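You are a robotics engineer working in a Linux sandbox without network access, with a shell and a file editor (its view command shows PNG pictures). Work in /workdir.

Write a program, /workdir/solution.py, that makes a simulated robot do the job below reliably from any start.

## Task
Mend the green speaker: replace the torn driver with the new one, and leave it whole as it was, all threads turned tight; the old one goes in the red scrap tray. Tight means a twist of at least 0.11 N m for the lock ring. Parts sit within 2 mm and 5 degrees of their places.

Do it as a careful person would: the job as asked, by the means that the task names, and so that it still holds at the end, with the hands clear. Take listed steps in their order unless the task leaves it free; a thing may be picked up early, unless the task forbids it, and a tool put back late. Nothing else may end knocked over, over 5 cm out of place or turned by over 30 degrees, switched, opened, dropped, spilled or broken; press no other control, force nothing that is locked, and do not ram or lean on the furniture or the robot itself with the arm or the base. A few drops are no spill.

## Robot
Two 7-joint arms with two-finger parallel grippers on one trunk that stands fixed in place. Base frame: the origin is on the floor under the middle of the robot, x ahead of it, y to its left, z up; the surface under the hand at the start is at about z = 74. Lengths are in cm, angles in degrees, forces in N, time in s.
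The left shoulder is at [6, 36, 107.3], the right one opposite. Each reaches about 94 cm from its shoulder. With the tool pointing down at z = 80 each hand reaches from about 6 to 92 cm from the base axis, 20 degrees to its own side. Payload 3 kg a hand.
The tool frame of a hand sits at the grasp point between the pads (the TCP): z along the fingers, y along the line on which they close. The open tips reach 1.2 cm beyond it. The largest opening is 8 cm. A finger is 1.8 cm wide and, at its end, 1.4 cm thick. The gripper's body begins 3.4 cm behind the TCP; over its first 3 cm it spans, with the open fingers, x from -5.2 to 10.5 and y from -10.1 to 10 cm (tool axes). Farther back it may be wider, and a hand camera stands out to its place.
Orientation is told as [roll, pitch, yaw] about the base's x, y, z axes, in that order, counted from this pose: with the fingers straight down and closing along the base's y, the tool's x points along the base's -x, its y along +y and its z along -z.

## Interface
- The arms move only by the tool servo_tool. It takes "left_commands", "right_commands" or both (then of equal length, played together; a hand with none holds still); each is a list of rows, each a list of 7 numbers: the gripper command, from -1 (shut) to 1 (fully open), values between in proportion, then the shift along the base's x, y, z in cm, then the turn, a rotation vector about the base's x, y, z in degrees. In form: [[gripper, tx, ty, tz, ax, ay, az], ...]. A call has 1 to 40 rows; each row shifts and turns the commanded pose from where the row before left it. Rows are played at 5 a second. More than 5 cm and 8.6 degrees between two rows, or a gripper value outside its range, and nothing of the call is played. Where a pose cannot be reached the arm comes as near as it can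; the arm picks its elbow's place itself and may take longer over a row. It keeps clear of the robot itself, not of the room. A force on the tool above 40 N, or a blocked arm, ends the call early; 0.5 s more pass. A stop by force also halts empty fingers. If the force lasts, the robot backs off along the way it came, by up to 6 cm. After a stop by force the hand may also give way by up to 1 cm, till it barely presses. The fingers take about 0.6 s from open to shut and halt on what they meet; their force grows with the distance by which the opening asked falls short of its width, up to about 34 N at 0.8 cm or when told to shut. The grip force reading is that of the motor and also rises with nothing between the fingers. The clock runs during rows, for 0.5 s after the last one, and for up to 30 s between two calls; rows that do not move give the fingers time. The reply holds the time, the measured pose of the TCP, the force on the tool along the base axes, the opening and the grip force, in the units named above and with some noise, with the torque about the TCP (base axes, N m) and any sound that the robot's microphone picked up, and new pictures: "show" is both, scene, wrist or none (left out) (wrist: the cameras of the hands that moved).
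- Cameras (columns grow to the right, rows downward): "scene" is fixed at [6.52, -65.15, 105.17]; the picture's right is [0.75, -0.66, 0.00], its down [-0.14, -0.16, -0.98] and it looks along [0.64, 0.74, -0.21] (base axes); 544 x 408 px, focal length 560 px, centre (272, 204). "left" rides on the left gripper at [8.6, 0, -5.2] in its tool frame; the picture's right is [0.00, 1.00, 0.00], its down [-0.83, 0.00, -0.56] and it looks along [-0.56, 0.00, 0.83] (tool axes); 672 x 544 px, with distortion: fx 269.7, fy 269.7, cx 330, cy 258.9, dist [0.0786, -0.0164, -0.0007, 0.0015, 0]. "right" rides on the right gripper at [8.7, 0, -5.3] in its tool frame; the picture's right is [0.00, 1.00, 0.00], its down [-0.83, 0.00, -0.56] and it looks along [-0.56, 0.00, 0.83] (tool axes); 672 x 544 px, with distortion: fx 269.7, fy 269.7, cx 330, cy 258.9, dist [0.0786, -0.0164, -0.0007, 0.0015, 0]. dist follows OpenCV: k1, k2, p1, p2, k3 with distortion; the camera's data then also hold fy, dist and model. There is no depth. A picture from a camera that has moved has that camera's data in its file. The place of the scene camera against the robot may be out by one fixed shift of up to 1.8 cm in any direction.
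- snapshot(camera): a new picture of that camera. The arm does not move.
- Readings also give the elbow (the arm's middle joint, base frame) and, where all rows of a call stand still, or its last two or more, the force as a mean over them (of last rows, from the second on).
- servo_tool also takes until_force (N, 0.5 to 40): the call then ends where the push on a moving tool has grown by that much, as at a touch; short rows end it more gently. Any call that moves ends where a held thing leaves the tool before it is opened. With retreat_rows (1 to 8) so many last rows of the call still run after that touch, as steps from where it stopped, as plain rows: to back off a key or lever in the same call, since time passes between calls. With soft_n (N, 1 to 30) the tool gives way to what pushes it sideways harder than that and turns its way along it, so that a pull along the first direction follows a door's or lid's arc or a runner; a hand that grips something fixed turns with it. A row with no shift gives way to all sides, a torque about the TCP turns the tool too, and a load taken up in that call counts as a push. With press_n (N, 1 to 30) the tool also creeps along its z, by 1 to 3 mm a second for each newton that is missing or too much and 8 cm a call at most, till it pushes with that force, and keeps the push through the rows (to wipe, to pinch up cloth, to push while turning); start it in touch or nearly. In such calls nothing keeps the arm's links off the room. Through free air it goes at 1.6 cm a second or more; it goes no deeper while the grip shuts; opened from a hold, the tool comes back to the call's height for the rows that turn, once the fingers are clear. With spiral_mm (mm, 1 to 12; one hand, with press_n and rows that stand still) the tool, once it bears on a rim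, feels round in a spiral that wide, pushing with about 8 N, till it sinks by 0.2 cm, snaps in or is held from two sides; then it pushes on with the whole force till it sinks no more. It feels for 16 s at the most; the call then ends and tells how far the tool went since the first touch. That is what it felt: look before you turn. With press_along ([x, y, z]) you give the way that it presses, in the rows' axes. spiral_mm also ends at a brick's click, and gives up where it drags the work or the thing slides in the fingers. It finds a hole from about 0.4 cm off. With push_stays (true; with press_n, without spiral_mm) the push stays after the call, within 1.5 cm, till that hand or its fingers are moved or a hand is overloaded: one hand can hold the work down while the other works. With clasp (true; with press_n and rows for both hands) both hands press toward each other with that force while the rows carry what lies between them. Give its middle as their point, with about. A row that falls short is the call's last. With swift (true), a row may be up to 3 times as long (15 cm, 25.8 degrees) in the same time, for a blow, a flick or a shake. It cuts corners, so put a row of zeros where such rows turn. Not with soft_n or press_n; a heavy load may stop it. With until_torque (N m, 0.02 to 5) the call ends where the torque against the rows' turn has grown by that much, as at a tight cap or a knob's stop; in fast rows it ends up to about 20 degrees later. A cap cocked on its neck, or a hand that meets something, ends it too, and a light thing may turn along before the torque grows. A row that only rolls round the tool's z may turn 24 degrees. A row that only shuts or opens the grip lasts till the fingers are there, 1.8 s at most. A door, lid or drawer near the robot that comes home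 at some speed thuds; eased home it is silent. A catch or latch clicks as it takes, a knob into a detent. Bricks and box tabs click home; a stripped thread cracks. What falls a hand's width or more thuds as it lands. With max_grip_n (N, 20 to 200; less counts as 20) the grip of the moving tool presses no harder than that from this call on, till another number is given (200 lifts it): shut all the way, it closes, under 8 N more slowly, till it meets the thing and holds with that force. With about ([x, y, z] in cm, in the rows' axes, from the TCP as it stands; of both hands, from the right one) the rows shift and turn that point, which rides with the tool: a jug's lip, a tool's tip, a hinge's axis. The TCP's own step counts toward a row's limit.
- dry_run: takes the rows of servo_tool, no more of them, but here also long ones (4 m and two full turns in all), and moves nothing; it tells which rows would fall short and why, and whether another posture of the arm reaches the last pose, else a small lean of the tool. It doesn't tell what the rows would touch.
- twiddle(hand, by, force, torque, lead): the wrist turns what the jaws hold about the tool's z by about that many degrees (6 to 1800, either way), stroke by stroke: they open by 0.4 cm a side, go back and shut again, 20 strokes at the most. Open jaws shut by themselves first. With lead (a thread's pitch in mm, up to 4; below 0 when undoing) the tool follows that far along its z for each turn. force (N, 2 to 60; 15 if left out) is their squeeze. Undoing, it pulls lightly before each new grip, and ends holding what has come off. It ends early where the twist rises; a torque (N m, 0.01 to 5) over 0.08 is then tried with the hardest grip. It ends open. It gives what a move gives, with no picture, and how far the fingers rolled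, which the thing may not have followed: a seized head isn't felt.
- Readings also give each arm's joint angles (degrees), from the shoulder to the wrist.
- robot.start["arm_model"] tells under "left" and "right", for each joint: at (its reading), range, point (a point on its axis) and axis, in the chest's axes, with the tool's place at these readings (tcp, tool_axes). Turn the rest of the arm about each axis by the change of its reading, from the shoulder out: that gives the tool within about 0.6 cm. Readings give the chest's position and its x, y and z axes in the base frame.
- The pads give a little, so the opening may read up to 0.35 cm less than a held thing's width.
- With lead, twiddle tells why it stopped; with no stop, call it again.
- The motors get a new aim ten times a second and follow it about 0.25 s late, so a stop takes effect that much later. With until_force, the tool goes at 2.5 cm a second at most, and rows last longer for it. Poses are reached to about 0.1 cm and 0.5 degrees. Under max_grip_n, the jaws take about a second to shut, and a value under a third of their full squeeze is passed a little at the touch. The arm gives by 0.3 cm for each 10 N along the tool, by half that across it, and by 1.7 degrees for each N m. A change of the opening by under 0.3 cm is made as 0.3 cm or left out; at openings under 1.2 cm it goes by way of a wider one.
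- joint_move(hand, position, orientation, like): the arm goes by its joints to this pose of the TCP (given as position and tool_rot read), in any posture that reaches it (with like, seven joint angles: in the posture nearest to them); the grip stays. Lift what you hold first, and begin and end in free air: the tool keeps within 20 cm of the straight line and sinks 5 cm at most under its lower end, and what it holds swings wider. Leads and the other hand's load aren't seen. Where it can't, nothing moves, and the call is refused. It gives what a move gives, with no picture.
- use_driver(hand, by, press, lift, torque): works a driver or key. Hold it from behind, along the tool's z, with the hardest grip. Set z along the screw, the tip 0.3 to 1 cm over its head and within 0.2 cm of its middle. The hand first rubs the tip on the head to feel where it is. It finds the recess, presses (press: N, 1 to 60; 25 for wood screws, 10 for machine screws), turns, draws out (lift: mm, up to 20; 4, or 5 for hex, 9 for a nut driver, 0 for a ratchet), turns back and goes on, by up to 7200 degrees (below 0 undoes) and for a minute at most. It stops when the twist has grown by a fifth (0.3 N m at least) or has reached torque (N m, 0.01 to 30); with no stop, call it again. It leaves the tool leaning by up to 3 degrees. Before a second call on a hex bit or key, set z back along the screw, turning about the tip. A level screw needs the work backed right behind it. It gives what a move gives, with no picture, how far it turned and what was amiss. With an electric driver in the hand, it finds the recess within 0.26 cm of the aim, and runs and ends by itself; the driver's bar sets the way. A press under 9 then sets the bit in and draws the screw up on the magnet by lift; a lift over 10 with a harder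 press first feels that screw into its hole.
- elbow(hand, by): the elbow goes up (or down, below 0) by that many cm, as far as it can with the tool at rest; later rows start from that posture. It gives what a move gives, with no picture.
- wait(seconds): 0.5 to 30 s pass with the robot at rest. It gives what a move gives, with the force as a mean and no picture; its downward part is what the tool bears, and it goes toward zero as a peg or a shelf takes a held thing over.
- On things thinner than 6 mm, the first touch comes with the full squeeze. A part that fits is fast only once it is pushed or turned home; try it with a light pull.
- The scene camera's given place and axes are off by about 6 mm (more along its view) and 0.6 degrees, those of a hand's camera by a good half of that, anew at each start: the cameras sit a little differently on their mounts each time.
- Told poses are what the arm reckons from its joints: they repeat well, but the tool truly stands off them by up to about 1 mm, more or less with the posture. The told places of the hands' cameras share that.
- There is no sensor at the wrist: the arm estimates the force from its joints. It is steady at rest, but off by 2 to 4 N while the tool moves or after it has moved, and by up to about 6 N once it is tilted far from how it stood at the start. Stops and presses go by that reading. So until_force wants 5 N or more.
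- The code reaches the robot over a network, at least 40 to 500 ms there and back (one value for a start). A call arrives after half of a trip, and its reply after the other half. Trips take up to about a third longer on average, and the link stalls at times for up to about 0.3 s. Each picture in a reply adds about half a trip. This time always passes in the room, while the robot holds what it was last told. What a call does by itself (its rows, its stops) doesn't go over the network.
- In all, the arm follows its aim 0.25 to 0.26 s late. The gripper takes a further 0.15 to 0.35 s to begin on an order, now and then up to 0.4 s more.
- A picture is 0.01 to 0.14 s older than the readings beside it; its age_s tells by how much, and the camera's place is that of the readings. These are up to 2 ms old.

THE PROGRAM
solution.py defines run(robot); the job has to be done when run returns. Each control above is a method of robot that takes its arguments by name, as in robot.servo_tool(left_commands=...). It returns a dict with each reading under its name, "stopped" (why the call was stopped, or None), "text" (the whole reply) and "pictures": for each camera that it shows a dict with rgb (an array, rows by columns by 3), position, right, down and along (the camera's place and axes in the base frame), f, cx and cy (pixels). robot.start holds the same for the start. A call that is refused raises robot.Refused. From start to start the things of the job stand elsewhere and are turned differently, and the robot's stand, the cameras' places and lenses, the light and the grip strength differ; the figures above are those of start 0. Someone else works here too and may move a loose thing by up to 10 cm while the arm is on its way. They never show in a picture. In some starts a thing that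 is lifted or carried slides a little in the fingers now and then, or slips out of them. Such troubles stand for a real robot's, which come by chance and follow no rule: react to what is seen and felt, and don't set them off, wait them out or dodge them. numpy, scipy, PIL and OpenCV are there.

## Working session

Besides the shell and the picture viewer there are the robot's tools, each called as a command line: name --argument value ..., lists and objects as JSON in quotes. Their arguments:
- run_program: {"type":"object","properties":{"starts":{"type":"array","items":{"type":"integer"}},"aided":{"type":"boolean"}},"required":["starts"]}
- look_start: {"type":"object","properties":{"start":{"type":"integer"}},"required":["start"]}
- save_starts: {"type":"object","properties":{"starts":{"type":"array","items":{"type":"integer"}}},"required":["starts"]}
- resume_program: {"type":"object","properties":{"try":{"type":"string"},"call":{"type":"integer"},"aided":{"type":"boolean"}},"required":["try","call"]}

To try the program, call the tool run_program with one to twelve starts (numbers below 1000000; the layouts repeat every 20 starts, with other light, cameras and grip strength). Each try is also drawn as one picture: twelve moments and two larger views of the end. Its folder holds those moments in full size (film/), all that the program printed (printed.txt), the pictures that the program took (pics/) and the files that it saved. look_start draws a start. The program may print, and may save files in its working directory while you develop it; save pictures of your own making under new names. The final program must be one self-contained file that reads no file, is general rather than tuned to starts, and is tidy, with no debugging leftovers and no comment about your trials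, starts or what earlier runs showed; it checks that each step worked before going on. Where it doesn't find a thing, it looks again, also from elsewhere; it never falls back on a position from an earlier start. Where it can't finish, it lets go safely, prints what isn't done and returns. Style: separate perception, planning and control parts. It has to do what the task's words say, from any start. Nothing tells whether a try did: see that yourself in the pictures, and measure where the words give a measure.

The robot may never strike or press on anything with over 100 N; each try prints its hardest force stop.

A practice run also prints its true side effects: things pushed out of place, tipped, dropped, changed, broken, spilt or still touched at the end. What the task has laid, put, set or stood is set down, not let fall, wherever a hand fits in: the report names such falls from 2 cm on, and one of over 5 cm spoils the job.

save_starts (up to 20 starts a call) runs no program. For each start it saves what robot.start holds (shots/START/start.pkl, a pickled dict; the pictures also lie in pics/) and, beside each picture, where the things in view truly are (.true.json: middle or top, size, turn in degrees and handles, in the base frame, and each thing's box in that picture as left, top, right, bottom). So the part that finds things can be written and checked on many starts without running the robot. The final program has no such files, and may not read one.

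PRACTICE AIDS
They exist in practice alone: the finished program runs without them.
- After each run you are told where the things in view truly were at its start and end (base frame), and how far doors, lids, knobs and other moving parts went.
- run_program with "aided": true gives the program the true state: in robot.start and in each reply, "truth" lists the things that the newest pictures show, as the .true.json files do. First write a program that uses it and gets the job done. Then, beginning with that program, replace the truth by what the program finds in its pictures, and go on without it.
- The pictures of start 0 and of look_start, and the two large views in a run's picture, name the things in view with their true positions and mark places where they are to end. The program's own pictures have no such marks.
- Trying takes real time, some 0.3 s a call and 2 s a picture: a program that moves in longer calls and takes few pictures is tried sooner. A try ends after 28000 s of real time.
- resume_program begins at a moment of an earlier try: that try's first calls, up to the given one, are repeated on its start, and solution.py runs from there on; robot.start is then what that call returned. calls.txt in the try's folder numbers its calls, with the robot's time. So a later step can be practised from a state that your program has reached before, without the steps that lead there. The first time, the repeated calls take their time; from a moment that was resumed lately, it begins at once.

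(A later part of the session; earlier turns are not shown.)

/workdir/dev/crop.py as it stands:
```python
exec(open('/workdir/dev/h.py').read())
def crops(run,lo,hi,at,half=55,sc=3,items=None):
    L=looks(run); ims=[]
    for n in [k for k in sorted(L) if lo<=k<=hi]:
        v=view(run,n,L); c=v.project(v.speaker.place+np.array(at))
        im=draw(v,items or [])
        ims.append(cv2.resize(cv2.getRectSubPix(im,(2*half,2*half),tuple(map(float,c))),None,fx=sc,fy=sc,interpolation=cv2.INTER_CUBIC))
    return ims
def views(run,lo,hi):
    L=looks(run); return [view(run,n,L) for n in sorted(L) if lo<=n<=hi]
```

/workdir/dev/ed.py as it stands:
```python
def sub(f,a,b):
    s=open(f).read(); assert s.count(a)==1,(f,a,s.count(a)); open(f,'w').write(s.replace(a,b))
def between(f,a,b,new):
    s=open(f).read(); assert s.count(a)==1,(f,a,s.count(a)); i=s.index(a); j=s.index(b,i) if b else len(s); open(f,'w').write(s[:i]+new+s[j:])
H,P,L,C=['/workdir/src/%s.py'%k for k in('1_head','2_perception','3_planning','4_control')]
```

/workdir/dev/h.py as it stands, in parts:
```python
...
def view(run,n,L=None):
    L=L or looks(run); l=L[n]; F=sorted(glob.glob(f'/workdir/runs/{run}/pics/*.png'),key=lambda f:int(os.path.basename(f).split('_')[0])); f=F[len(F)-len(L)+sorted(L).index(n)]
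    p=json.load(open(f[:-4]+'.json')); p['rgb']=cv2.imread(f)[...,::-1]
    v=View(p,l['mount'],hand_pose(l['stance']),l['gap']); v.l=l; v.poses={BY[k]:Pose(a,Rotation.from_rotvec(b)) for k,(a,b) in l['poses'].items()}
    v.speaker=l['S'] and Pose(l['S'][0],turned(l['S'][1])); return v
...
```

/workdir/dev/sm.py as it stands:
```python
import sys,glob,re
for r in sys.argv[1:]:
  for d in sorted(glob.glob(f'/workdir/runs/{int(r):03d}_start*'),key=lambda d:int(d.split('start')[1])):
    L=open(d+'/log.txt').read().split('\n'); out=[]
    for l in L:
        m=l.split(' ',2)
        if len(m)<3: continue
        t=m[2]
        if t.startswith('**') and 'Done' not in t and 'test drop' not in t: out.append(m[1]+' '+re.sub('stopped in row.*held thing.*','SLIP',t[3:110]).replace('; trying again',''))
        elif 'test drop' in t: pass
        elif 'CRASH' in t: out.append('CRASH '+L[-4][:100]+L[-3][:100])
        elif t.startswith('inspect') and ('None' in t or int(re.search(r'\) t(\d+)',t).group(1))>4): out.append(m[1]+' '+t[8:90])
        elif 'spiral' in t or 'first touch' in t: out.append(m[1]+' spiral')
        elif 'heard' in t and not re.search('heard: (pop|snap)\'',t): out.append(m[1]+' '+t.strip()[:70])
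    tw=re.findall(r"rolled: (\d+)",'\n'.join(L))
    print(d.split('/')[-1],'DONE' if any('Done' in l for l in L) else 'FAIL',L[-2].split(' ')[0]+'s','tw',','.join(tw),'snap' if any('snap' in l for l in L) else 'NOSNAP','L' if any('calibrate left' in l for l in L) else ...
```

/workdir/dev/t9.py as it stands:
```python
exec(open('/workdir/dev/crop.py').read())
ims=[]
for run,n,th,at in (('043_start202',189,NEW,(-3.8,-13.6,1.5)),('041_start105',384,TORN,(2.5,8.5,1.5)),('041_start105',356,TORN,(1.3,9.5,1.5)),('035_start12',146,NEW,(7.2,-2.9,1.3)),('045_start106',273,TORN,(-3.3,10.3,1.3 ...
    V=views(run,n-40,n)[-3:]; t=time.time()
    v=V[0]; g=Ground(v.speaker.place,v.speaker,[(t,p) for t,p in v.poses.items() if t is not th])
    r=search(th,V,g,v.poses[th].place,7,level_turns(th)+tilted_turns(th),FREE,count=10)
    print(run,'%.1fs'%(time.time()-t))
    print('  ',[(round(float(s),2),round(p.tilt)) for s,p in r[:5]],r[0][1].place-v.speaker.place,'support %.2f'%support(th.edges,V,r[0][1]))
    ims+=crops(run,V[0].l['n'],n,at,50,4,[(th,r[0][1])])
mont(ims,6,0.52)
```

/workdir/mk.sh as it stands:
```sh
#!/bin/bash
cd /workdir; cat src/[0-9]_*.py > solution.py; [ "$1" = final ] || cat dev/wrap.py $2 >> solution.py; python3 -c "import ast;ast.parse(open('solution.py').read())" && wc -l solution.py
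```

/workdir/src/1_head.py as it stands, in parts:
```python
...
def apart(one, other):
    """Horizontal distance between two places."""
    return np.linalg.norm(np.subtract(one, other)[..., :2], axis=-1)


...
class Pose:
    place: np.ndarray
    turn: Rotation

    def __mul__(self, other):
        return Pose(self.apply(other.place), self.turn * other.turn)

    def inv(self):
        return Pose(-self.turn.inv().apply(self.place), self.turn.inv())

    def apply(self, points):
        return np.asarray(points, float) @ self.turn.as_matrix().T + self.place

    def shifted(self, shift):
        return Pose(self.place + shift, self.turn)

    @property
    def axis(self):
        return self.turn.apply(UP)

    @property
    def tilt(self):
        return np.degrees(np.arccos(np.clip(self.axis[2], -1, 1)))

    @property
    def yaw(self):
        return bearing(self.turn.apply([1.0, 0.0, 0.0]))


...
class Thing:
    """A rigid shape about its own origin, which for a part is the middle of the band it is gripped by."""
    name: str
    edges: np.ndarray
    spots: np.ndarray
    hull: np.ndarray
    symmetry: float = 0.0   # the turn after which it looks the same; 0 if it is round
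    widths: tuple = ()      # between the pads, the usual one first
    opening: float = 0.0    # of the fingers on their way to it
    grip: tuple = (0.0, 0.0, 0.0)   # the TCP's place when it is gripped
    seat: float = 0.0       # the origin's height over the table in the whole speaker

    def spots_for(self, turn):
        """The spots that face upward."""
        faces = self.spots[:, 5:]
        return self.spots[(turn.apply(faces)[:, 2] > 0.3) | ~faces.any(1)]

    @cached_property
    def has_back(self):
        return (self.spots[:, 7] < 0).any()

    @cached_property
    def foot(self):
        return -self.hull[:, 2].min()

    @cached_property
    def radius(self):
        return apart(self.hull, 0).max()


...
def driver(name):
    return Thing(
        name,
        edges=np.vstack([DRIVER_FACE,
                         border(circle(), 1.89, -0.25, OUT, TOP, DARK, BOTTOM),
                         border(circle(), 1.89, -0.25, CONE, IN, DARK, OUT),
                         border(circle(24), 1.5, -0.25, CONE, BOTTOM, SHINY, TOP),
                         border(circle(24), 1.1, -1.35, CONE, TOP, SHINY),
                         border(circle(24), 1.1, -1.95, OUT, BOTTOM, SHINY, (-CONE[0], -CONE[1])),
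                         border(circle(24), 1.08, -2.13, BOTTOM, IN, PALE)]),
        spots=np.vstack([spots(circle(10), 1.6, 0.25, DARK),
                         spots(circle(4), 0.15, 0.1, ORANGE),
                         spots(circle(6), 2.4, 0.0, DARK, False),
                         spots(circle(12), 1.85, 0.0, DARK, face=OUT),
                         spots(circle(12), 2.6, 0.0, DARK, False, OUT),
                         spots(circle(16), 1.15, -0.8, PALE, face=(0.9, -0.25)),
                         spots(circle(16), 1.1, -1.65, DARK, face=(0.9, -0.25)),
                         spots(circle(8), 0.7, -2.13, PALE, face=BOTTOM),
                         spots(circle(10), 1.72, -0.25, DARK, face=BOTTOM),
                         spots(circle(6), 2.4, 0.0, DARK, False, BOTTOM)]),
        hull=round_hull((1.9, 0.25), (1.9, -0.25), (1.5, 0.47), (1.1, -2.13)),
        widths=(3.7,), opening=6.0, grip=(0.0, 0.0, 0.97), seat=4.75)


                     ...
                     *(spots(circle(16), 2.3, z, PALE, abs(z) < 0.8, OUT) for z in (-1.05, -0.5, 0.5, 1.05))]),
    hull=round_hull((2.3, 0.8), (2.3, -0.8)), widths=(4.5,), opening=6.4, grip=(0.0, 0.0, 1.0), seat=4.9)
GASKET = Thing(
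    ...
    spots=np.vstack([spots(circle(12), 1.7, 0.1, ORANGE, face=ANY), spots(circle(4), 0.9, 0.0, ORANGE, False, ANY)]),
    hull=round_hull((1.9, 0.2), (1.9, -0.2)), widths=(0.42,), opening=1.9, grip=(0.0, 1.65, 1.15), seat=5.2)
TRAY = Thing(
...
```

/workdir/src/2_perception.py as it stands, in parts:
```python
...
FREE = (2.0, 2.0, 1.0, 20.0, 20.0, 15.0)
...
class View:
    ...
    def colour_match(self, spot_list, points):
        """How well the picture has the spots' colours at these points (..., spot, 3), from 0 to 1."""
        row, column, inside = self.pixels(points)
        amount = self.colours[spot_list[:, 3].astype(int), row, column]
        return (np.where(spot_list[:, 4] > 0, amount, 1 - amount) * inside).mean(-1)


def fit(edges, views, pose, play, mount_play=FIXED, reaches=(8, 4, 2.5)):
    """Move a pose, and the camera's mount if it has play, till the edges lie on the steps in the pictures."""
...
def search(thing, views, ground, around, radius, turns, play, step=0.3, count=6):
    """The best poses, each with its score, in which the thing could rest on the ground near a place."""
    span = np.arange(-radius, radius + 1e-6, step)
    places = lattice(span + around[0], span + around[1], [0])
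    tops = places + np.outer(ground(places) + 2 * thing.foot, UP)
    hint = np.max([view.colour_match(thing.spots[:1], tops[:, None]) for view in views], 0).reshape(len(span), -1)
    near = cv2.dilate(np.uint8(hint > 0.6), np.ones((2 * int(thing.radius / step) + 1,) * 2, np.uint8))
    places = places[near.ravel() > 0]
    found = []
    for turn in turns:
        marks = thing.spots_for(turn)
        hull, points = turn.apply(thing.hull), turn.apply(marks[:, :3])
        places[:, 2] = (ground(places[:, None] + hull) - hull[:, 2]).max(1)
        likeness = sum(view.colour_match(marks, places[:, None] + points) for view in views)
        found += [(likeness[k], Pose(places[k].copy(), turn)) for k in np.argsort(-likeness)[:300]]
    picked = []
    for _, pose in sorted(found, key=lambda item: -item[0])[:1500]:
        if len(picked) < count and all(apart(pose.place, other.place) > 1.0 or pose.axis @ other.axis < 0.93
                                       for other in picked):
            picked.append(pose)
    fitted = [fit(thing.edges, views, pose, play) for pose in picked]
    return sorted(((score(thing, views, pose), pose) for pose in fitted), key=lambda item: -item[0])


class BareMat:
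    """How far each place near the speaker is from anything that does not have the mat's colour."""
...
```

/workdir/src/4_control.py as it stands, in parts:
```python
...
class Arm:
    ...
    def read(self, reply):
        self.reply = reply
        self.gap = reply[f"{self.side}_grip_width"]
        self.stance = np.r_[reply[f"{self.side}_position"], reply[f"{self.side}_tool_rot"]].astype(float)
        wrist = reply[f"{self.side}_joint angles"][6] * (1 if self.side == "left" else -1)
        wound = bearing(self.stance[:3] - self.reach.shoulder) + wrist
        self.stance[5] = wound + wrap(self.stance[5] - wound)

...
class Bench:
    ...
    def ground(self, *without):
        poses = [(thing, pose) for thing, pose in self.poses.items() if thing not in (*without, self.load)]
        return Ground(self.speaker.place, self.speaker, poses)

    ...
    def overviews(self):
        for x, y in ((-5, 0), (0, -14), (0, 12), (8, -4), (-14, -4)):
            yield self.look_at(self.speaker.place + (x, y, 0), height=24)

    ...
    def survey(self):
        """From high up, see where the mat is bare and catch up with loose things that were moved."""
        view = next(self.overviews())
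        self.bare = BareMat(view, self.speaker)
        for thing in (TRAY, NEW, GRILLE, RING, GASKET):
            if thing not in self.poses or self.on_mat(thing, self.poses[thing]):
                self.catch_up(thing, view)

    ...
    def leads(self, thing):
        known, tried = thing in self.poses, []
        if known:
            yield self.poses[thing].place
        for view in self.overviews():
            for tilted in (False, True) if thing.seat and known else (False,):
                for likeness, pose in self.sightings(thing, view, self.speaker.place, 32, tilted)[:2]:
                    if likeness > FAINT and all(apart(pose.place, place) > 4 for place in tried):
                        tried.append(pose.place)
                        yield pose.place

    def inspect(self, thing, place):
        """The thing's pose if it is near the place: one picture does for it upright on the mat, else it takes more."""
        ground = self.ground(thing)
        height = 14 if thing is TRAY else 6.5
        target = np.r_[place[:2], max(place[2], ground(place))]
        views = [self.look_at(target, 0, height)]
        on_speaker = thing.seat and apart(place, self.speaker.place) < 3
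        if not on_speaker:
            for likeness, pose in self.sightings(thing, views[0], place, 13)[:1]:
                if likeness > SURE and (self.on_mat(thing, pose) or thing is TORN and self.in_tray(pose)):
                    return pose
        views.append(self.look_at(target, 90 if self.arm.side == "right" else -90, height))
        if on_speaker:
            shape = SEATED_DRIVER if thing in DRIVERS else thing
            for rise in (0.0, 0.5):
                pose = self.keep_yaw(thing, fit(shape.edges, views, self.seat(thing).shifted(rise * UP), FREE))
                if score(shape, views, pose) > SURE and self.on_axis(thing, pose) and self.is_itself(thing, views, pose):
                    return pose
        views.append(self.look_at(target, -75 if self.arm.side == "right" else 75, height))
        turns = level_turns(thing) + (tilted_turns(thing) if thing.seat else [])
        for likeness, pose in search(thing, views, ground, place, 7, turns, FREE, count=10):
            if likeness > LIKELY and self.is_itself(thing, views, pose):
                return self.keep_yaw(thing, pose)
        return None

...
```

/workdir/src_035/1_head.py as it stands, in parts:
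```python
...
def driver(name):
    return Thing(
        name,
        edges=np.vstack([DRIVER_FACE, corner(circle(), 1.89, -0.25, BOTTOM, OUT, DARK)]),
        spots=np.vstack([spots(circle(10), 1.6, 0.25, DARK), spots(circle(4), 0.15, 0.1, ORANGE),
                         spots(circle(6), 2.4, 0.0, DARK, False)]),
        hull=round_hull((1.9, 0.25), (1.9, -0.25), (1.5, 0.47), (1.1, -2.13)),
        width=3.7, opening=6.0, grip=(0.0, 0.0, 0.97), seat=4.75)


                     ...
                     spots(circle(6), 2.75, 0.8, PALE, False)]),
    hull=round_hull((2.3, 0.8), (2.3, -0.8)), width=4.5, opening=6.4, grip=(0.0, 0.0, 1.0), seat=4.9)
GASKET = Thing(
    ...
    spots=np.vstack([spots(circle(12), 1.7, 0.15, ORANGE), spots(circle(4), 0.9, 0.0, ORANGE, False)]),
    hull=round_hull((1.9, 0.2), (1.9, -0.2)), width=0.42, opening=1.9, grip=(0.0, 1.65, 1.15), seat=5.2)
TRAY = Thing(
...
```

View /workdir/view/a.png

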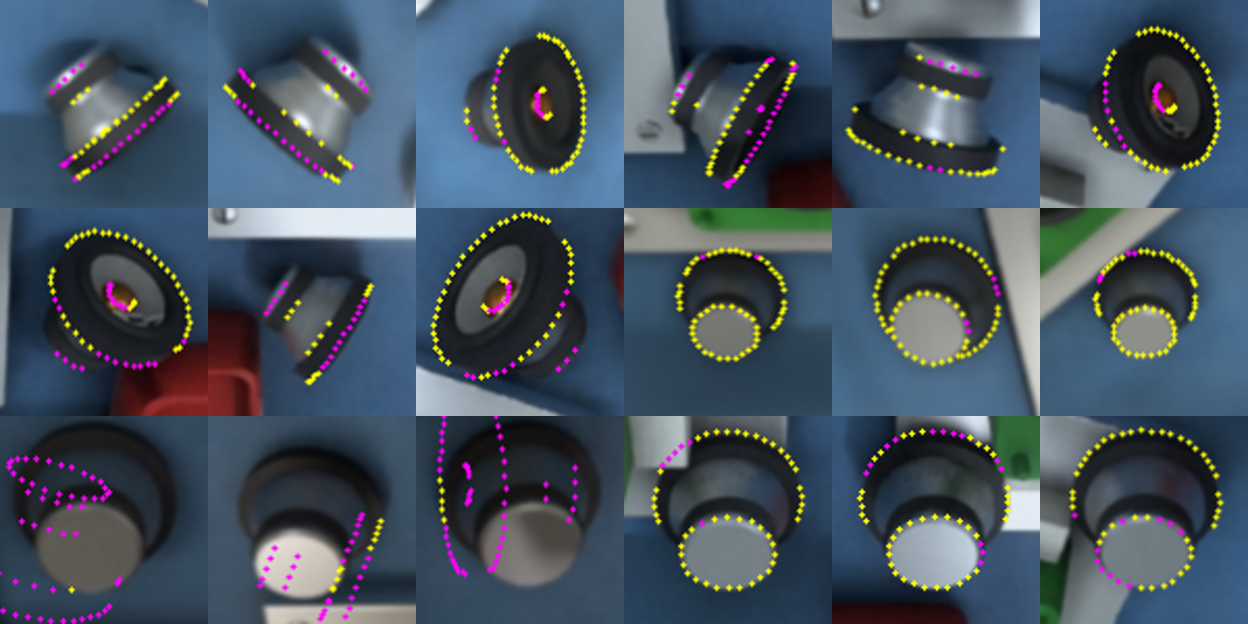

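```bash
cd /workdir; cat > dev/x1.py <<'EOF'
exec(open('/workdir/dev/ed.py').read())
between(P,"    found = []\n    for turn in turns:","    fitted = [fit(",'''    found = []
    for turn in turns if len(places) else ():
        marks = thing.spots_for(turn)
        hull, points = turn.apply(thing.hull), turn.apply(marks[:, :3])
        places[:, 2] = (ground(places[:, None] + hull) - hull[:, 2]).max(1)
        likeness = sum(view.colour_match(marks, places[:, None] + points) for view in views)
        for _ in range(count):
            best = likeness.argmax()
            found.append((likeness[best], Pose(places[best].copy(), turn)))
            likeness[apart(places, places[best]) < 1.0] = 0
    picked = []
    for _, pose in sorted(found, key=lambda item: -item[0]):
        rivals = [other for other in picked if abs(other.tilt - pose.tilt) < 28]
        if len(rivals) < count and all(apart(pose.place, other.place) > 1.0 or pose.axis @ other.axis < 0.93
                                       for other in rivals):
            picked.append(pose)
''')
sub(H,"    @property\n    def axis","    @cached_property\n    def axis")
sub(H,"    @property\n    def tilt","    @cached_property\n    def tilt")
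sub(C,"turns, FREE, count=10)","turns, FREE)")
sub('dev/t9.py',",count=10","")
EOF
python3 dev/x1.py; python3 dev/t9.py; python3 dev/t7.py
```

```text
043_start202 9.2s
   [(0.55, 66), (0.47, 67), (0.46, 66), (0.42, 67), (0.41, 65)] [ -3.24 -13.12   1.85] support 0.71
041_start105 9.0s
   [(0.51, 67), (0.48, 65), (0.37, 66), (0.2, 64), (0.14, 63)] [2.72 9.23 1.9 ] support 0.66
041_start105 9.2s
   [(0.48, 67), (0.47, 67), (0.46, 67), (0.45, 65), (0.17, 37)] [0.65 9.77 1.86] support 0.62
035_start12 9.2s
   [(0.84, 179), (0.84, 179), (0.84, 179), (0.84, 179), (0.82, 179)] [ 7.25 -2.86  0.39] support 0.94
045_start106 9.8s
   [(0.11, 27), (0.1, 71), (0.09, 41), (0.08, 25), (0.07, 146)] [-0.59  6.29  3.14] support 0.25
045_start105 10.7s
   [(0.72, 179), (0.68, 179), (0.67, 178), (0.52, 176), (0.22, 161)] [4.04 5.51 1.42] support 0.83
new driver (7.2, -2.9) 180 0 no hand can get at the new driver
new driver (-8, -8) 180 0 right [ -8.06  -8.23   1.44   0.   -20.    75.15] -> [ -1.59 -14.71   2.41   0.    50.   -59.85] tilt 110 0.6s
new driver (-2, -14) 67 0 right [ -1.7  -14.     2.48   0.   -25.   180.  ] -> [ -1.76 -14.41   2.65   0.    42.   -59.85] tilt 0 0.5s
new driver (-2, -14) 67 90 right [ -2.1  -13.61   2.42   0.    35.   105.  ] -> [ -2.36 -14.     2.93   0.   -31.28   0.15] tilt 14 0.5s
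new driver (-2, -14) 67 180 right [ -2.45 -14.     2.38   0.    40.   180.  ] -> [ -2.32 -14.     2.75   0.   -27.     0.15] tilt 0 0.4s
new driver (8, -8) 67 30 right [  8.    -8.     2.54   0.     0.   195.  ] -> [ -1.85 -14.55   2.76   0.    55.   -74.85] tilt 18 0.4s
lock ring (-2, -14) 180 0 right [ -2.3  -14.     1.71   0.   -25.     0.15] -> [ -1.78 -14.81   2.85   0.    55.   -74.85] tilt 100 2.5s
lock ring (-2, -14) 90 40 right [ -1.71 -13.95   2.93   0.   -25.   190.  ] -> [ -1.73 -14.46   2.36   0.    50.   -59.85] tilt 33 0.7s
lock ring (0, 0.3) 23 40 right [ 0.14  0.42  6.11  0.   15.   40.  ] -> [ -2.09 -14.03   1.49   0.    -8.    15.15] tilt 0 0.4s
new driver (-2, -14) 0 0 right [ -2.   -14.     3.1    0.     0.     0.15] -> [ -2.   -14.     3.1    0.     0.     0.15] tilt 0 0.2s
gasket (0, 1.8) 33 90 right [  0.     0.42   6.6    0.     0.   180.  ] -> [ -1.   -14.62   2.8    0.     0.     0.15] tilt 33 0.5s
grille (-2, -14) 0 0 right [ -2.   -14.     1.62   0.     0.    90.  ] -> [-3.   15.    1.62  0.   -0.    0.15] tilt 0 0.1s
new driver (7.2, -2.9) 180 0 right [  7.44  -2.9    1.44   0.   -20.   179.85] -> [ -8.17 -11.     2.43   0.    50.    -0.15] tilt 110 0.9s
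new driver (-8, -8) 180 0 right [ -8.17  -8.17   1.44   0.   -20.    44.85] -> [ -8.17 -11.     2.43   0.    50.    -0.15] tilt 110 2.9s
new driver (-2, -14) 67 0 right [ -1.46 -14.     2.3    0.    50.     0.  ] -> [ -9.2  -11.     2.8    0.   -17.    -0.15] tilt 0 0.6s
new driver (-2, -14) 67 90 right [ -2.1  -13.61   2.42   0.    35.   105.  ] -> [ -9.36 -11.     2.93   0.   -31.28  -0.15] tilt 14 0.5s
new driver (-2, -14) 67 180 right [ -2.54 -14.     2.3    0.    50.   180.  ] -> [ -9.2  -11.     2.8    0.   -17.    -0.15] tilt 0 0.5s
new driver (8, -8) 67 30 right [ 8.46 -7.73  3.69  0.   50.   30.  ] -> [ -9.2  -11.     2.8    0.   -17.    -0.15] tilt 0 0.5s
lock ring (-2, -14) 180 0 right [ -2.29 -13.92   1.71   0.   -25.   -15.15] -> [ -8.78 -11.81   2.83   0.    55.   -75.15] tilt 100 2.6s
lock ring (-2, -14) 90 40 right [ -1.66 -13.94   3.09   0.   -30.   190.  ] -> [-5.27 16.    2.37  0.   50.   -0.15] tilt 31 0.6s
lock ring (0, 0.3) 23 40 right [ 0.23  0.49  6.07  0.   25.   40.  ] -> [ -8.98 -11.     1.5    0.     2.    -0.15] tilt 0 0.5s
new driver (-2, -14) 0 0 right [ -2.   -14.     3.1    0.     0.    -0.15] -> [ -9.   -11.     3.1    0.     0.    -0.15] tilt 0 0.2s
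gasket (0, 1.8) 33 90 right [  0.     0.42   6.6    0.     0.   180.  ] -> [-2.   15.38  2.8   0.    0.   -0.15] tilt 33 0.6s
grille (-2, -14) 0 0 right [ -2.   -14.     4.22   0.     0.     0.  ] -> [-3.   15.    1.62  0.    0.   -0.15] tilt 0 0.1s
```

```bash
cd /workdir; cat > dev/x1.py <<'EOF'
exec(open('/workdir/dev/ed.py').read())
sub(C,"            yield self.poses[thing].place\n        for view in self.overviews():","            yield self.poses[thing].place\n            self.survey()\n        for view in self.overviews():")
import re
for f in (H,L,C):
    s=open(f).read()
    s=s.replace("widths=(3.7,)","width=3.7").replace("widths=(4.5,)","width=4.5").replace("widths=(0.42,)","width=0.42")
    if 0: open(f,'w').write(s)
EOF
python3 dev/x1.py; ./mk.sh dev
```

```text
1428 solution.py
```

run_program --starts '[211,213,214,215,216,217,218,219,220,221,222,223]'

```text
start 211: the program ran to its end; ended at 487 s after 231 calls; force stops 0; side effects: none; picture: runs/046_start211/film.png
truly, at the start (base frame, cm): new driver middle [63.7, -24.8, 75.3], turned 80.0 degrees; green grille middle [64.5, -13.0, 79.0], turned -90.0 degrees; scrap top [72.5, 4.0, 74.4], turned -90.0 degrees; red audio lead middle [63.0, 26.0, 74.2]; red plug middle [63.0, 10.6, 74.5], turned -180.0 degrees; red audio lead middle [59.0, 26.4, 74.2]; red plug middle [59.0, 11.0, 74.5], turned -180.0 degrees; red audio lead middle [55.0, 25.6, 74.2]; red plug middle [55.0, 10.2, 74.5], turned -180.0 degrees; red scrap tray middle [72.5, 4.0, 75.5], turned -90.0 degrees; red plug middle [63.0, 41.4, 74.5], turned 0.0 degrees; red plug middle [59.0, 41.8, 74.5], turned 0.0 degrees; red plug middle [55.0, 41.0, 74.5], turned 0.0 degrees; slim white plug middle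 [61.0, 46.8, 74.4], turned -180.0 degrees; slim white plug middle [57.0, 46.4, 74.4], turned -180.0 degrees; slim white plug middle [53.0, 47.0, 74.4], turned -180.0 degrees
truly, at the end (base frame, cm): green grille middle [64.5, -13.0, 79.0], turned -90.0 degrees; torn driver middle [72.8, 4.1, 75.7], turned -88.0 degrees; scrap top [72.5, 4.0, 74.4], turned -90.0 degrees; slim white plug middle [53.0, 47.0, 74.4], turned -180.0 degrees; red plug middle [55.0, 41.0, 74.5], turned 0.0 degrees; slim white plug middle [57.0, 46.4, 74.4], turned -180.0 degrees; red plug middle [59.0, 41.8, 74.5], turned 0.0 degrees; slim white plug middle [61.0, 46.8, 74.4], turned -180.0 degrees; red plug middle [63.0, 41.4, 74.5], turned 0.0 degrees; red audio lead middle [55.0, 25.6, 74.2]; red audio lead middle [59.0, 26.4, 74.2]

start 213: the program ran to its end; ended at 490 s after 226 calls; force stops 0; side effects: none; picture: runs/046_start213/film.png
truly, at the start (base frame, cm): new driver middle [77.1, -20.5, 75.3], turned 180.0 degrees; green grille middle [64.5, -8.0, 79.0], turned -90.0 degrees; scrap top [72.5, 9.0, 74.4], turned -90.0 degrees; red plug middle [63.0, 15.6, 74.5], turned 180.0 degrees; red plug middle [59.0, 16.0, 74.5], turned 180.0 degrees; red audio lead middle [63.0, 31.0, 74.2]; red audio lead middle [59.0, 31.4, 74.2]; red plug middle [55.0, 15.2, 74.5], turned 180.0 degrees; red audio lead middle [55.0, 30.6, 74.2]; red scrap tray middle [72.5, 9.0, 75.5], turned -90.0 degrees; red plug middle [63.0, 46.4, 74.5], turned 0.0 degrees; red plug middle [59.0, 46.8, 74.5], turned 0.0 degrees; red plug middle [55.0, 46.0, 74.5], turned 0.0 degrees; slim white plug middle [61.0, 51.8, 74.4], turned 180.0 degrees; slim white plug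 middle [57.0, 51.4, 74.4], turned 180.0 degrees; slim white plug middle [53.0, 52.0, 74.4], turned 180.0 degrees
truly, at the end (base frame, cm): new driver middle [64.5, -8.0, 77.9], turned 177.0 degrees; green grille middle [64.5, -8.0, 79.0], turned -90.0 degrees; torn driver middle [71.0, 7.3, 75.7], turned -89.0 degrees; scrap top [72.5, 9.0, 74.4], turned -90.0 degrees; slim white plug middle [53.0, 52.0, 74.4], turned 180.0 degrees; red plug middle [55.0, 46.0, 74.5], turned 0.0 degrees; slim white plug middle [57.0, 51.4, 74.4], turned 180.0 degrees; red plug middle [59.0, 46.8, 74.5], turned 0.0 degrees; slim white plug middle [61.0, 51.8, 74.4], turned 180.0 degrees; red plug middle [63.0, 46.4, 74.5], turned 0.0 degrees; red audio lead middle [55.0, 30.6, 74.2]; red audio lead middle [59.0, 31.4, 74.2]; red audio lead middle [63.0, 31.0, 74.2]

start 214: the program ran to its end; ended at 717 s after 336 calls; force stops 1, the hardest at 43 N; side effects: none; picture: runs/046_start214/film.png
truly, at the start (base frame, cm): new driver middle [84.8, -3.0, 75.3], turned -139.0 degrees; green grille middle [74.5, -3.0, 79.0], turned -90.0 degrees; scrap top [82.5, 14.0, 74.4], turned -90.0 degrees; red audio lead middle [65.0, 35.6, 74.2]; red plug middle [65.0, 20.2, 74.5], turned -180.0 degrees; red audio lead middle [69.0, 36.4, 74.2]; red plug middle [69.0, 21.0, 74.5], turned -180.0 degrees; red audio lead middle [73.0, 36.0, 74.2]; red plug middle [73.0, 20.6, 74.5], turned -180.0 degrees; red plug middle [65.0, 51.0, 74.5], turned 0.0 degrees; red plug middle [69.0, 51.8, 74.5], turned 0.0 degrees; red plug middle [73.0, 51.4, 74.5], turned 0.0 degrees; slim white plug middle [63.0, 57.0, 74.4], turned -180.0 degrees; red scrap tray middle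 [82.5, 14.0, 75.5], turned -90.0 degrees; slim white plug middle [67.0, 56.4, 74.4], turned -180.0 degrees; slim white plug middle [71.0, 56.8, 74.4], turned -180.0 degrees
truly, at the end (base frame, cm): new driver middle [74.5, -2.9, 77.9], turned -21.0 degrees; orange gasket middle [74.5, -3.0, 79.2], turned -128.0 degrees; green grille middle [74.5, -3.0, 79.0], turned -90.0 degrees; torn driver middle [81.3, 16.5, 75.7], turned 77.0 degrees; scrap top [82.5, 14.1, 74.4], turned -90.0 degrees; red audio lead middle [65.0, 35.6, 74.2]

start 215: the program ran to its end; ended at 596 s after 250 calls; force stops 0; side effects: none; picture: runs/046_start215/film.png
truly, at the start (base frame, cm): new driver middle [51.4, -12.7, 75.3], turned -67.0 degrees; green grille middle [54.5, 2.0, 79.0], turned -90.0 degrees; scrap top [62.5, 19.0, 74.4], turned -90.0 degrees; red plug middle [49.0, 26.0, 74.5], turned -180.0 degrees; red plug middle [45.0, 25.2, 74.5], turned -180.0 degrees; red plug middle [53.0, 25.6, 74.5], turned -180.0 degrees; red audio lead middle [45.0, 40.6, 74.2]; red audio lead middle [49.0, 41.4, 74.2]; red audio lead middle [53.0, 41.0, 74.2]; red scrap tray middle [62.5, 19.0, 75.5], turned -90.0 degrees; red plug middle [45.0, 56.0, 74.5], turned 0.0 degrees; red plug middle [49.0, 56.8, 74.5], turned 0.0 degrees; red plug middle [53.0, 56.4, 74.5], turned 0.0 degrees; slim white plug middle [47.0, 61.4, 74.4], turned -180.0 degrees
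truly, at the end (base frame, cm): new driver middle [54.5, 2.1, 77.9], turned -67.0 degrees; green grille middle [54.5, 2.0, 79.0], turned -90.0 degrees; torn driver middle [62.6, 17.3, 75.7], turned -131.0 degrees; scrap top [62.5, 19.0, 74.4], turned -90.0 degrees; red plug middle [45.0, 56.0, 74.5], turned 0.0 degrees; red audio lead middle [45.0, 40.6, 74.2]; red audio lead middle [49.0, 41.4, 74.2]; red plug middle [49.0, 56.8, 74.5], turned 0.0 degrees; slim white plug middle [43.0, 62.0, 74.4], turned -180.0 degrees; slim white plug middle [47.0, 61.4, 74.4], turned -180.0 degrees; red audio lead middle [53.0, 41.0, 74.2]; red plug middle [53.0, 56.4, 74.5], turned 0.0 degrees; slim white plug middle [51.0, 61.8, 74.4], turned -180.0 degrees; red plug middle [45.0, 25.2, 74.5], turned -180.0 degrees; small red speaker middle [61.0, -63.5, 77.3], turned -94.0 degrees; red plug middle [49.0, 26.0, 74.5], turned -180.0 degrees

start 216: the program ran to its end; ended at 646 s after 263 calls; force stops 0; side effects: none; picture: runs/046_start216/film.png
truly, at the start (base frame, cm): new driver middle [75.2, 1.9, 75.3], turned 105.0 degrees; green grille middle [64.5, 2.0, 79.0], turned -90.0 degrees; scrap top [72.5, 19.0, 74.4], turned -90.0 degrees; red plug middle [59.0, 26.0, 74.5], turned -180.0 degrees; red plug middle [63.0, 25.6, 74.5], turned -180.0 degrees; red plug middle [55.0, 25.2, 74.5], turned -180.0 degrees; red audio lead middle [55.0, 40.6, 74.2]; red audio lead middle [59.0, 41.4, 74.2]; red audio lead middle [63.0, 41.0, 74.2]; red scrap tray middle [72.5, 19.0, 75.5], turned -90.0 degrees; red plug middle [55.0, 56.0, 74.5], turned 0.0 degrees; red plug middle [63.0, 56.4, 74.5], turned 0.0 degrees; red plug middle [59.0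, 56.8, 74.5], turned 0.0 degrees; slim white plug middle [57.0, 61.4, 74.4], turned -180.0 degrees; slim white plug middle [61.0, 61.8, 74.4], turned -180.0 degrees; slim white plug middle [53.0, 62.0, 74.4], turned -180.0 degrees
truly, at the end (base frame, cm): orange gasket middle [64.5, 2.0, 79.2], turned -112.0 degrees; green grille middle [64.5, 2.0, 79.0], turned -90.0 degrees; torn driver middle [72.6, 19.1, 75.7], turned -86.0 degrees; scrap top [72.5, 19.0, 74.4], turned -90.0 degrees; red audio lead middle [55.0, 40.6, 74.2]; slim white plug middle [53.0, 62.0, 74.4], turned -180.0 degrees; red audio lead middle [59.0, 41.4, 74.2]; slim white plug middle [57.0, 61.4, 74.4], turned -180.0 degrees; red audio lead middle [63.0, 41.0, 74.2]; slim white plug middle [61.0, 61.8, 74.4], turned -180.0 degrees; red plug middle [55.0, 25.2, 74.5], turned -180.0 degrees; red plug middle [59.0, 26.0, 74.5], turned -180.0 degrees

start 217: the program ran to its end; ended at 697 s after 340 calls; force stops 0; side effects: none; picture: runs/046_start217/film.png
truly, at the start (base frame, cm): new driver middle [58.5, -7.4, 75.3], turned -40.0 degrees; green grille middle [69.5, -3.0, 79.0], turned -90.0 degrees; scrap top [77.5, 14.0, 74.4], turned -90.0 degrees; red plug middle [60.0, 20.2, 74.5], turned -180.0 degrees; red plug middle [64.0, 21.0, 74.5], turned -180.0 degrees; red audio lead middle [60.0, 35.6, 74.2]; red plug middle [68.0, 20.6, 74.5], turned -180.0 degrees; red audio lead middle [64.0, 36.4, 74.2]; red audio lead middle [68.0, 36.0, 74.2]; red scrap tray middle [77.5, 14.0, 75.5], turned -90.0 degrees; red plug middle [60.0, 51.0, 74.5], turned 0.0 degrees; red plug middle [64.0, 51.8, 74.5], turned 0.0 degrees
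truly, at the end (base frame, cm): green grille middle [69.5, -3.0, 79.0], turned -90.0 degrees; torn driver middle [77.6, 14.2, 75.7], turned -85.0 degrees; scrap top [77.5, 14.0, 74.4], turned -90.0 degrees; slim white plug middle [58.0, 57.0, 74.4], turned -180.0 degrees; red plug middle [60.0, 51.0, 74.5], turned 0.0 degrees; slim white plug middle [62.0, 56.4, 74.4], turned -180.0 degrees; red audio lead middle [60.0, 35.6, 74.2]; red plug middle [64.0, 51.8, 74.5], turned 0.0 degrees; red audio lead middle [64.0, 36.4, 74.2]; slim white plug middle [66.0, 56.8, 74.4], turned -180.0 degrees; red plug middle [68.0, 51.4, 74.5], turned 0.0 degrees

start 218: the program ran to its end; ended at 521 s after 257 calls; force stops 0; side effects: none; picture: runs/046_start218/film.png
truly, at the start (base frame, cm): new driver middle [70.3, -2.8, 75.3], turned -46.0 degrees; green grille middle [59.5, -3.0, 79.0], turned -90.0 degrees; scrap top [67.5, 14.0, 74.4], turned -90.0 degrees; red plug middle [54.0, 21.0, 74.5], turned -180.0 degrees; red plug middle [58.0, 20.6, 74.5], turned -180.0 degrees; red plug middle [50.0, 20.2, 74.5], turned -180.0 degrees; red scrap tray middle [67.5, 14.0, 75.5], turned -90.0 degrees; red audio lead middle [58.0, 36.0, 74.2]; red audio lead middle [50.0, 35.6, 74.2]; red audio lead middle [54.0, 36.4, 74.2]; leaflet middle [85.3, 0.6, 87.3], turned -91.0 degrees; red plug middle [50.0, 51.0, 74.5], turned 0.0 degrees; red plug middle [58.0, 51.4, 74.5], turned 0.0 degrees; red plug middle [54.0, 51.8, 74.5], turned 0.0 degrees
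truly, at the end (base frame, cm): orange gasket middle [59.6, -3.0, 79.2], turned -90.0 degrees; green grille middle [59.5, -3.0, 79.0], turned -90.0 degrees; torn driver middle [67.8, 14.0, 75.7], turned -89.0 degrees; scrap top [67.5, 14.0, 74.4], turned -90.0 degrees; red plug middle [50.0, 51.0, 74.5], turned 0.0 degrees; slim white plug middle [48.0, 57.0, 74.4], turned -180.0 degrees; red plug middle [54.0, 51.8, 74.5], turned 0.0 degrees; slim white plug middle [52.0, 56.4, 74.4], turned -180.0 degrees; red audio lead middle [50.0, 35.6, 74.2]; red plug middle [58.0, 51.4, 74.5], turned 0.0 degrees; slim white plug middle [56.0, 56.8, 74.4], turned -180.0 degrees; red audio lead middle [54.0, 36.4, 74.2]; red audio lead middle [58.0, 36.0, 74.2]; red plug middle [50.0, 20.2, 74.5], turned -180.0 degrees

start 219: the program ran to its end; ended at 573 s after 232 calls; force stops 0; side effects: none; picture: runs/046_start219/film.png
truly, at the start (base frame, cm): new driver middle [54.8, -16.9, 75.3], turned 77.0 degrees; green grille middle [64.5, -13.0, 79.0], turned -90.0 degrees; scrap top [72.5, 4.0, 74.4], turned -90.0 degrees; red plug middle [63.0, 10.6, 74.5], turned -180.0 degrees; red plug middle [59.0, 11.0, 74.5], turned -180.0 degrees; red scrap tray middle [72.5, 4.0, 75.5], turned -90.0 degrees; red plug middle [55.0, 10.2, 74.5], turned -180.0 degrees; red audio lead middle [63.0, 26.0, 74.2]; red audio lead middle [59.0, 26.4, 74.2]; red audio lead middle [55.0, 25.6, 74.2]; leaflet middle [96.1, -1.1, 87.3], turned -99.0 degrees; red plug middle [63.0, 41.4, 74.5], turned 0.0 degrees; red plug middle [59.0, 41.8, 74.5], turned 0.0 degrees; red plug middle [55.0, 41.0, 74.5], turned 0.0 degrees
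truly, at the end (base frame, cm): new driver middle [64.5, -13.0, 77.9], turned 77.0 degrees; green grille middle [64.5, -13.0, 79.0], turned -90.0 degrees; torn driver middle [72.7, 4.1, 75.7], turned -89.0 degrees; scrap top [72.5, 4.0, 74.4], turned -90.0 degrees; slim white plug middle [53.0, 47.0, 74.4], turned -180.0 degrees; red plug middle [55.0, 41.0, 74.5], turned 0.0 degrees; slim white plug middle [57.0, 46.4, 74.4], turned -180.0 degrees; red plug middle [59.0, 41.8, 74.5], turned 0.0 degrees; slim white plug middle [61.0, 46.8, 74.4], turned -180.0 degrees; red plug middle [63.0, 41.4, 74.5], turned 0.0 degrees; red audio lead middle [55.0, 25.6, 74.2]; red audio lead middle [59.0, 26.4, 74.2]

start 220: the program ran to its end; ended at 458 s after 223 calls; force stops 0; side effects: none; picture: runs/046_start220/film.png
truly, at the start (base frame, cm): new driver middle [56.7, -23.8, 75.3], turned 48.0 degrees; green grille middle [64.5, -8.0, 79.0], turned -90.0 degrees; scrap top [72.5, 9.0, 74.4], turned -90.0 degrees; red plug middle [55.0, 15.2, 74.5], turned -180.0 degrees; red plug middle [59.0, 16.0, 74.5], turned -180.0 degrees; red plug middle [63.0, 15.6, 74.5], turned -180.0 degrees; red audio lead middle [55.0, 30.6, 74.2]; red audio lead middle [59.0, 31.4, 74.2]; red audio lead middle [63.0, 31.0, 74.2]; red scrap tray middle [72.5, 9.0, 75.5], turned -90.0 degrees; red plug middle [55.0, 46.0, 74.5], turned 0.0 degrees; red plug middle [59.0, 46.8, 74.5], turned 0.0 degrees; red plug middle [63.0, 46.4, 74.5], turned 0.0 degrees; slim white plug middle [57.0, 51.4, 74.4], turned -180.0 degrees
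truly, at the end (base frame, cm): new driver middle [64.5, -7.9, 77.9], turned 50.0 degrees; green grille middle [64.5, -8.0, 79.0], turned -90.0 degrees; torn driver middle [70.9, 7.3, 75.7], turned -92.0 degrees; scrap top [72.5, 9.0, 74.4], turned -90.0 degrees; slim white plug middle [53.0, 52.0, 74.4], turned -180.0 degrees; red plug middle [55.0, 46.0, 74.5], turned 0.0 degrees; slim white plug middle [57.0, 51.4, 74.4], turned -180.0 degrees; red plug middle [59.0, 46.8, 74.5], turned 0.0 degrees; slim white plug middle [61.0, 51.8, 74.4], turned -180.0 degrees; red plug middle [63.0, 46.4, 74.5], turned 0.0 degrees; red audio lead middle [55.0, 30.6, 74.2]; red audio lead middle [59.0, 31.4, 74.2]; red audio lead middle [63.0, 31.0, 74.2]

start 221: the program ran to its end; ended at 562 s after 248 calls; force stops 0; side effects: none; picture: runs/046_start221/film.png
truly, at the start (base frame, cm): new driver middle [57.2, -11.6, 75.3], turned 22.0 degrees; green grille middle [54.5, 2.0, 79.0], turned -90.0 degrees; scrap top [62.5, 19.0, 74.4], turned -90.0 degrees; red scrap tray middle [62.5, 19.0, 75.5], turned -90.0 degrees; red plug middle [53.0, 25.6, 74.5], turned -180.0 degrees; red plug middle [49.0, 26.0, 74.5], turned -180.0 degrees; leaflet middle [89.0, 9.1, 87.3], turned -83.0 degrees; red plug middle [45.0, 25.2, 74.5], turned -180.0 degrees; red audio lead middle [53.0, 41.0, 74.2]; red audio lead middle [49.0, 41.4, 74.2]; red audio lead middle [45.0, 40.6, 74.2]
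truly, at the end (base frame, cm): new driver middle [54.5, 2.0, 77.9], turned 22.0 degrees; green grille middle [54.5, 2.0, 79.0], turned -90.0 degrees; torn driver middle [62.8, 17.2, 75.7], turned -43.0 degrees; scrap top [62.5, 19.0, 74.4], turned -90.0 degrees; red audio lead middle [45.0, 40.6, 74.2]; red audio lead middle [49.0, 41.4, 74.2]; slim white plug middle [43.0, 62.0, 74.4], turned -180.0 degrees; red audio lead middle [53.0, 41.0, 74.2]; red plug middle [53.0, 56.4, 74.5], turned 0.0 degrees; slim white plug middle [51.0, 61.8, 74.4], turned -180.0 degrees; red plug middle [45.0, 25.2, 74.5], turned -180.0 degrees; small red speaker middle [61.0, -63.5, 77.3], turned -94.0 degrees; red plug middle [49.0, 26.0, 74.5], turned -180.0 degrees; red plug middle [53.0, 25.6, 74.5], turned -180.0 degrees

start 222: the program ran to its end; ended at 535 s after 243 calls; force stops 0; side effects: none; picture: runs/046_start222/film.png
truly, at the start (base frame, cm): new driver middle [58.5, -14.8, 75.3], turned -70.0 degrees; green grille middle [64.5, 2.0, 79.0], turned -90.0 degrees; scrap top [72.5, 19.0, 74.4], turned -90.0 degrees; red plug middle [55.0, 25.2, 74.5], turned 180.0 degrees; red plug middle [59.0, 26.0, 74.5], turned 180.0 degrees; red audio lead middle [55.0, 40.6, 74.2]; red plug middle [63.0, 25.6, 74.5], turned 180.0 degrees; red audio lead middle [59.0, 41.4, 74.2]; red audio lead middle [63.0, 41.0, 74.2]; red scrap tray middle [72.5, 19.0, 75.5], turned -90.0 degrees; red plug middle [55.0, 56.0, 74.5], turned 0.0 degrees; red plug middle [59.0, 56.8, 74.5], turned 0.0 degrees; red plug middle [63.0, 56.4, 74.5], turned 0.0 degrees; slim white plug middle [53.0, 62.0, 74.4], turned 180.0 degrees
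truly, at the end (base frame, cm): lock ring middle [64.5, 2.0, 78.9], turned -22.0 degrees; green grille middle [64.5, 2.0, 79.0], turned -90.0 degrees; torn driver middle [72.6, 19.2, 75.7], turned -87.0 degrees; scrap top [72.5, 19.0, 74.4], turned -90.0 degrees; red audio lead middle [55.0, 40.6, 74.2]; red audio lead middle [59.0, 41.4, 74.2]; red audio lead middle [63.0, 41.0, 74.2]; red plug middle [63.0, 56.4, 74.5], turned 0.0 degrees; slim white plug middle [61.0, 61.8, 74.4], turned 180.0 degrees; red plug middle [55.0, 25.2, 74.5], turned 180.0 degrees; red plug middle [59.0, 26.0, 74.5], turned 180.0 degrees

start 223: the program ran to its end; ended at 748 s after 321 calls; force stops 0; side effects: none; picture: runs/046_start223/film.png
truly, at the start (base frame, cm): new driver middle [78.6, -18.4, 75.3], turned -180.0 degrees; green grille middle [69.5, -8.0, 79.0], turned -90.0 degrees; scrap top [77.5, 9.0, 74.4], turned -90.0 degrees; red plug middle [68.0, 15.6, 74.5], turned -180.0 degrees; red plug middle [64.0, 16.0, 74.5], turned -180.0 degrees; red plug middle [60.0, 15.2, 74.5], turned -180.0 degrees; red scrap tray middle [77.5, 9.0, 75.5], turned -90.0 degrees; red audio lead middle [68.0, 31.0, 74.2]; red audio lead middle [64.0, 31.4, 74.2]; red audio lead middle [60.0, 30.6, 74.2]; red plug middle [68.0, 46.4, 74.5], turned 0.0 degrees; red plug middle [60.0, 46.0, 74.5], turned 0.0 degrees; red plug middle [64.0, 46.8, 74.5], turned 0.0 degrees; leaflet middle [100.3, 1.3, 87.3], turned -94.0 degrees
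truly, at the end (base frame, cm): orange gasket middle [69.5, -7.9, 79.2], turned -97.0 degrees; green grille middle [69.5, -8.0, 79.0], turned -90.0 degrees; torn driver middle [77.7, 9.4, 75.7], turned -89.0 degrees; scrap top [77.5, 9.0, 74.4], turned -90.0 degrees; slim white plug middle [58.0, 52.0, 74.4], turned -180.0 degrees; slim white plug middle [62.0, 51.4, 74.4], turned -180.0 degrees; slim white plug middle [66.0, 51.8, 74.4], turned -180.0 degrees; red audio lead middle [60.0, 30.6, 74.2]; red plug middle [68.0, 46.4, 74.5], turned 0.0 degrees; red audio lead middle [64.0, 31.4, 74.2]
```

```bash
cd /workdir; python3 dev/sm.py 46
```

```text
046_start211 DONE 487s tw 974 snap  
046_start213 DONE 490s tw 952 snap  
046_start214 DONE 717s tw 836 snap L #210 gasket (0.29,-0.18,5.36) t5 y-6 s0.97; #220 gasket (0.29,-0.19,5.35) t5 y-6 s0.99; #237 gasket: SLIP
046_start215 DONE 595s tw 894,0 snap  
046_start216 DONE 646s tw 894,1 snap L #171 gasket: the gasket was moved
046_start217 DONE 697s tw 838 snap L #92 gasket: the driver came up with it
046_start218 DONE 521s tw 830 snap L 
046_start219 DONE 573s tw 833 snap  
046_start220 DONE 458s tw 772 snap  #125 new driver: SLIP
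046_start221 DONE 562s tw 821 snap  
046_start222 DONE 535s tw 821 snap L 
046_start223 DONE 747s tw 823 snap L 
```

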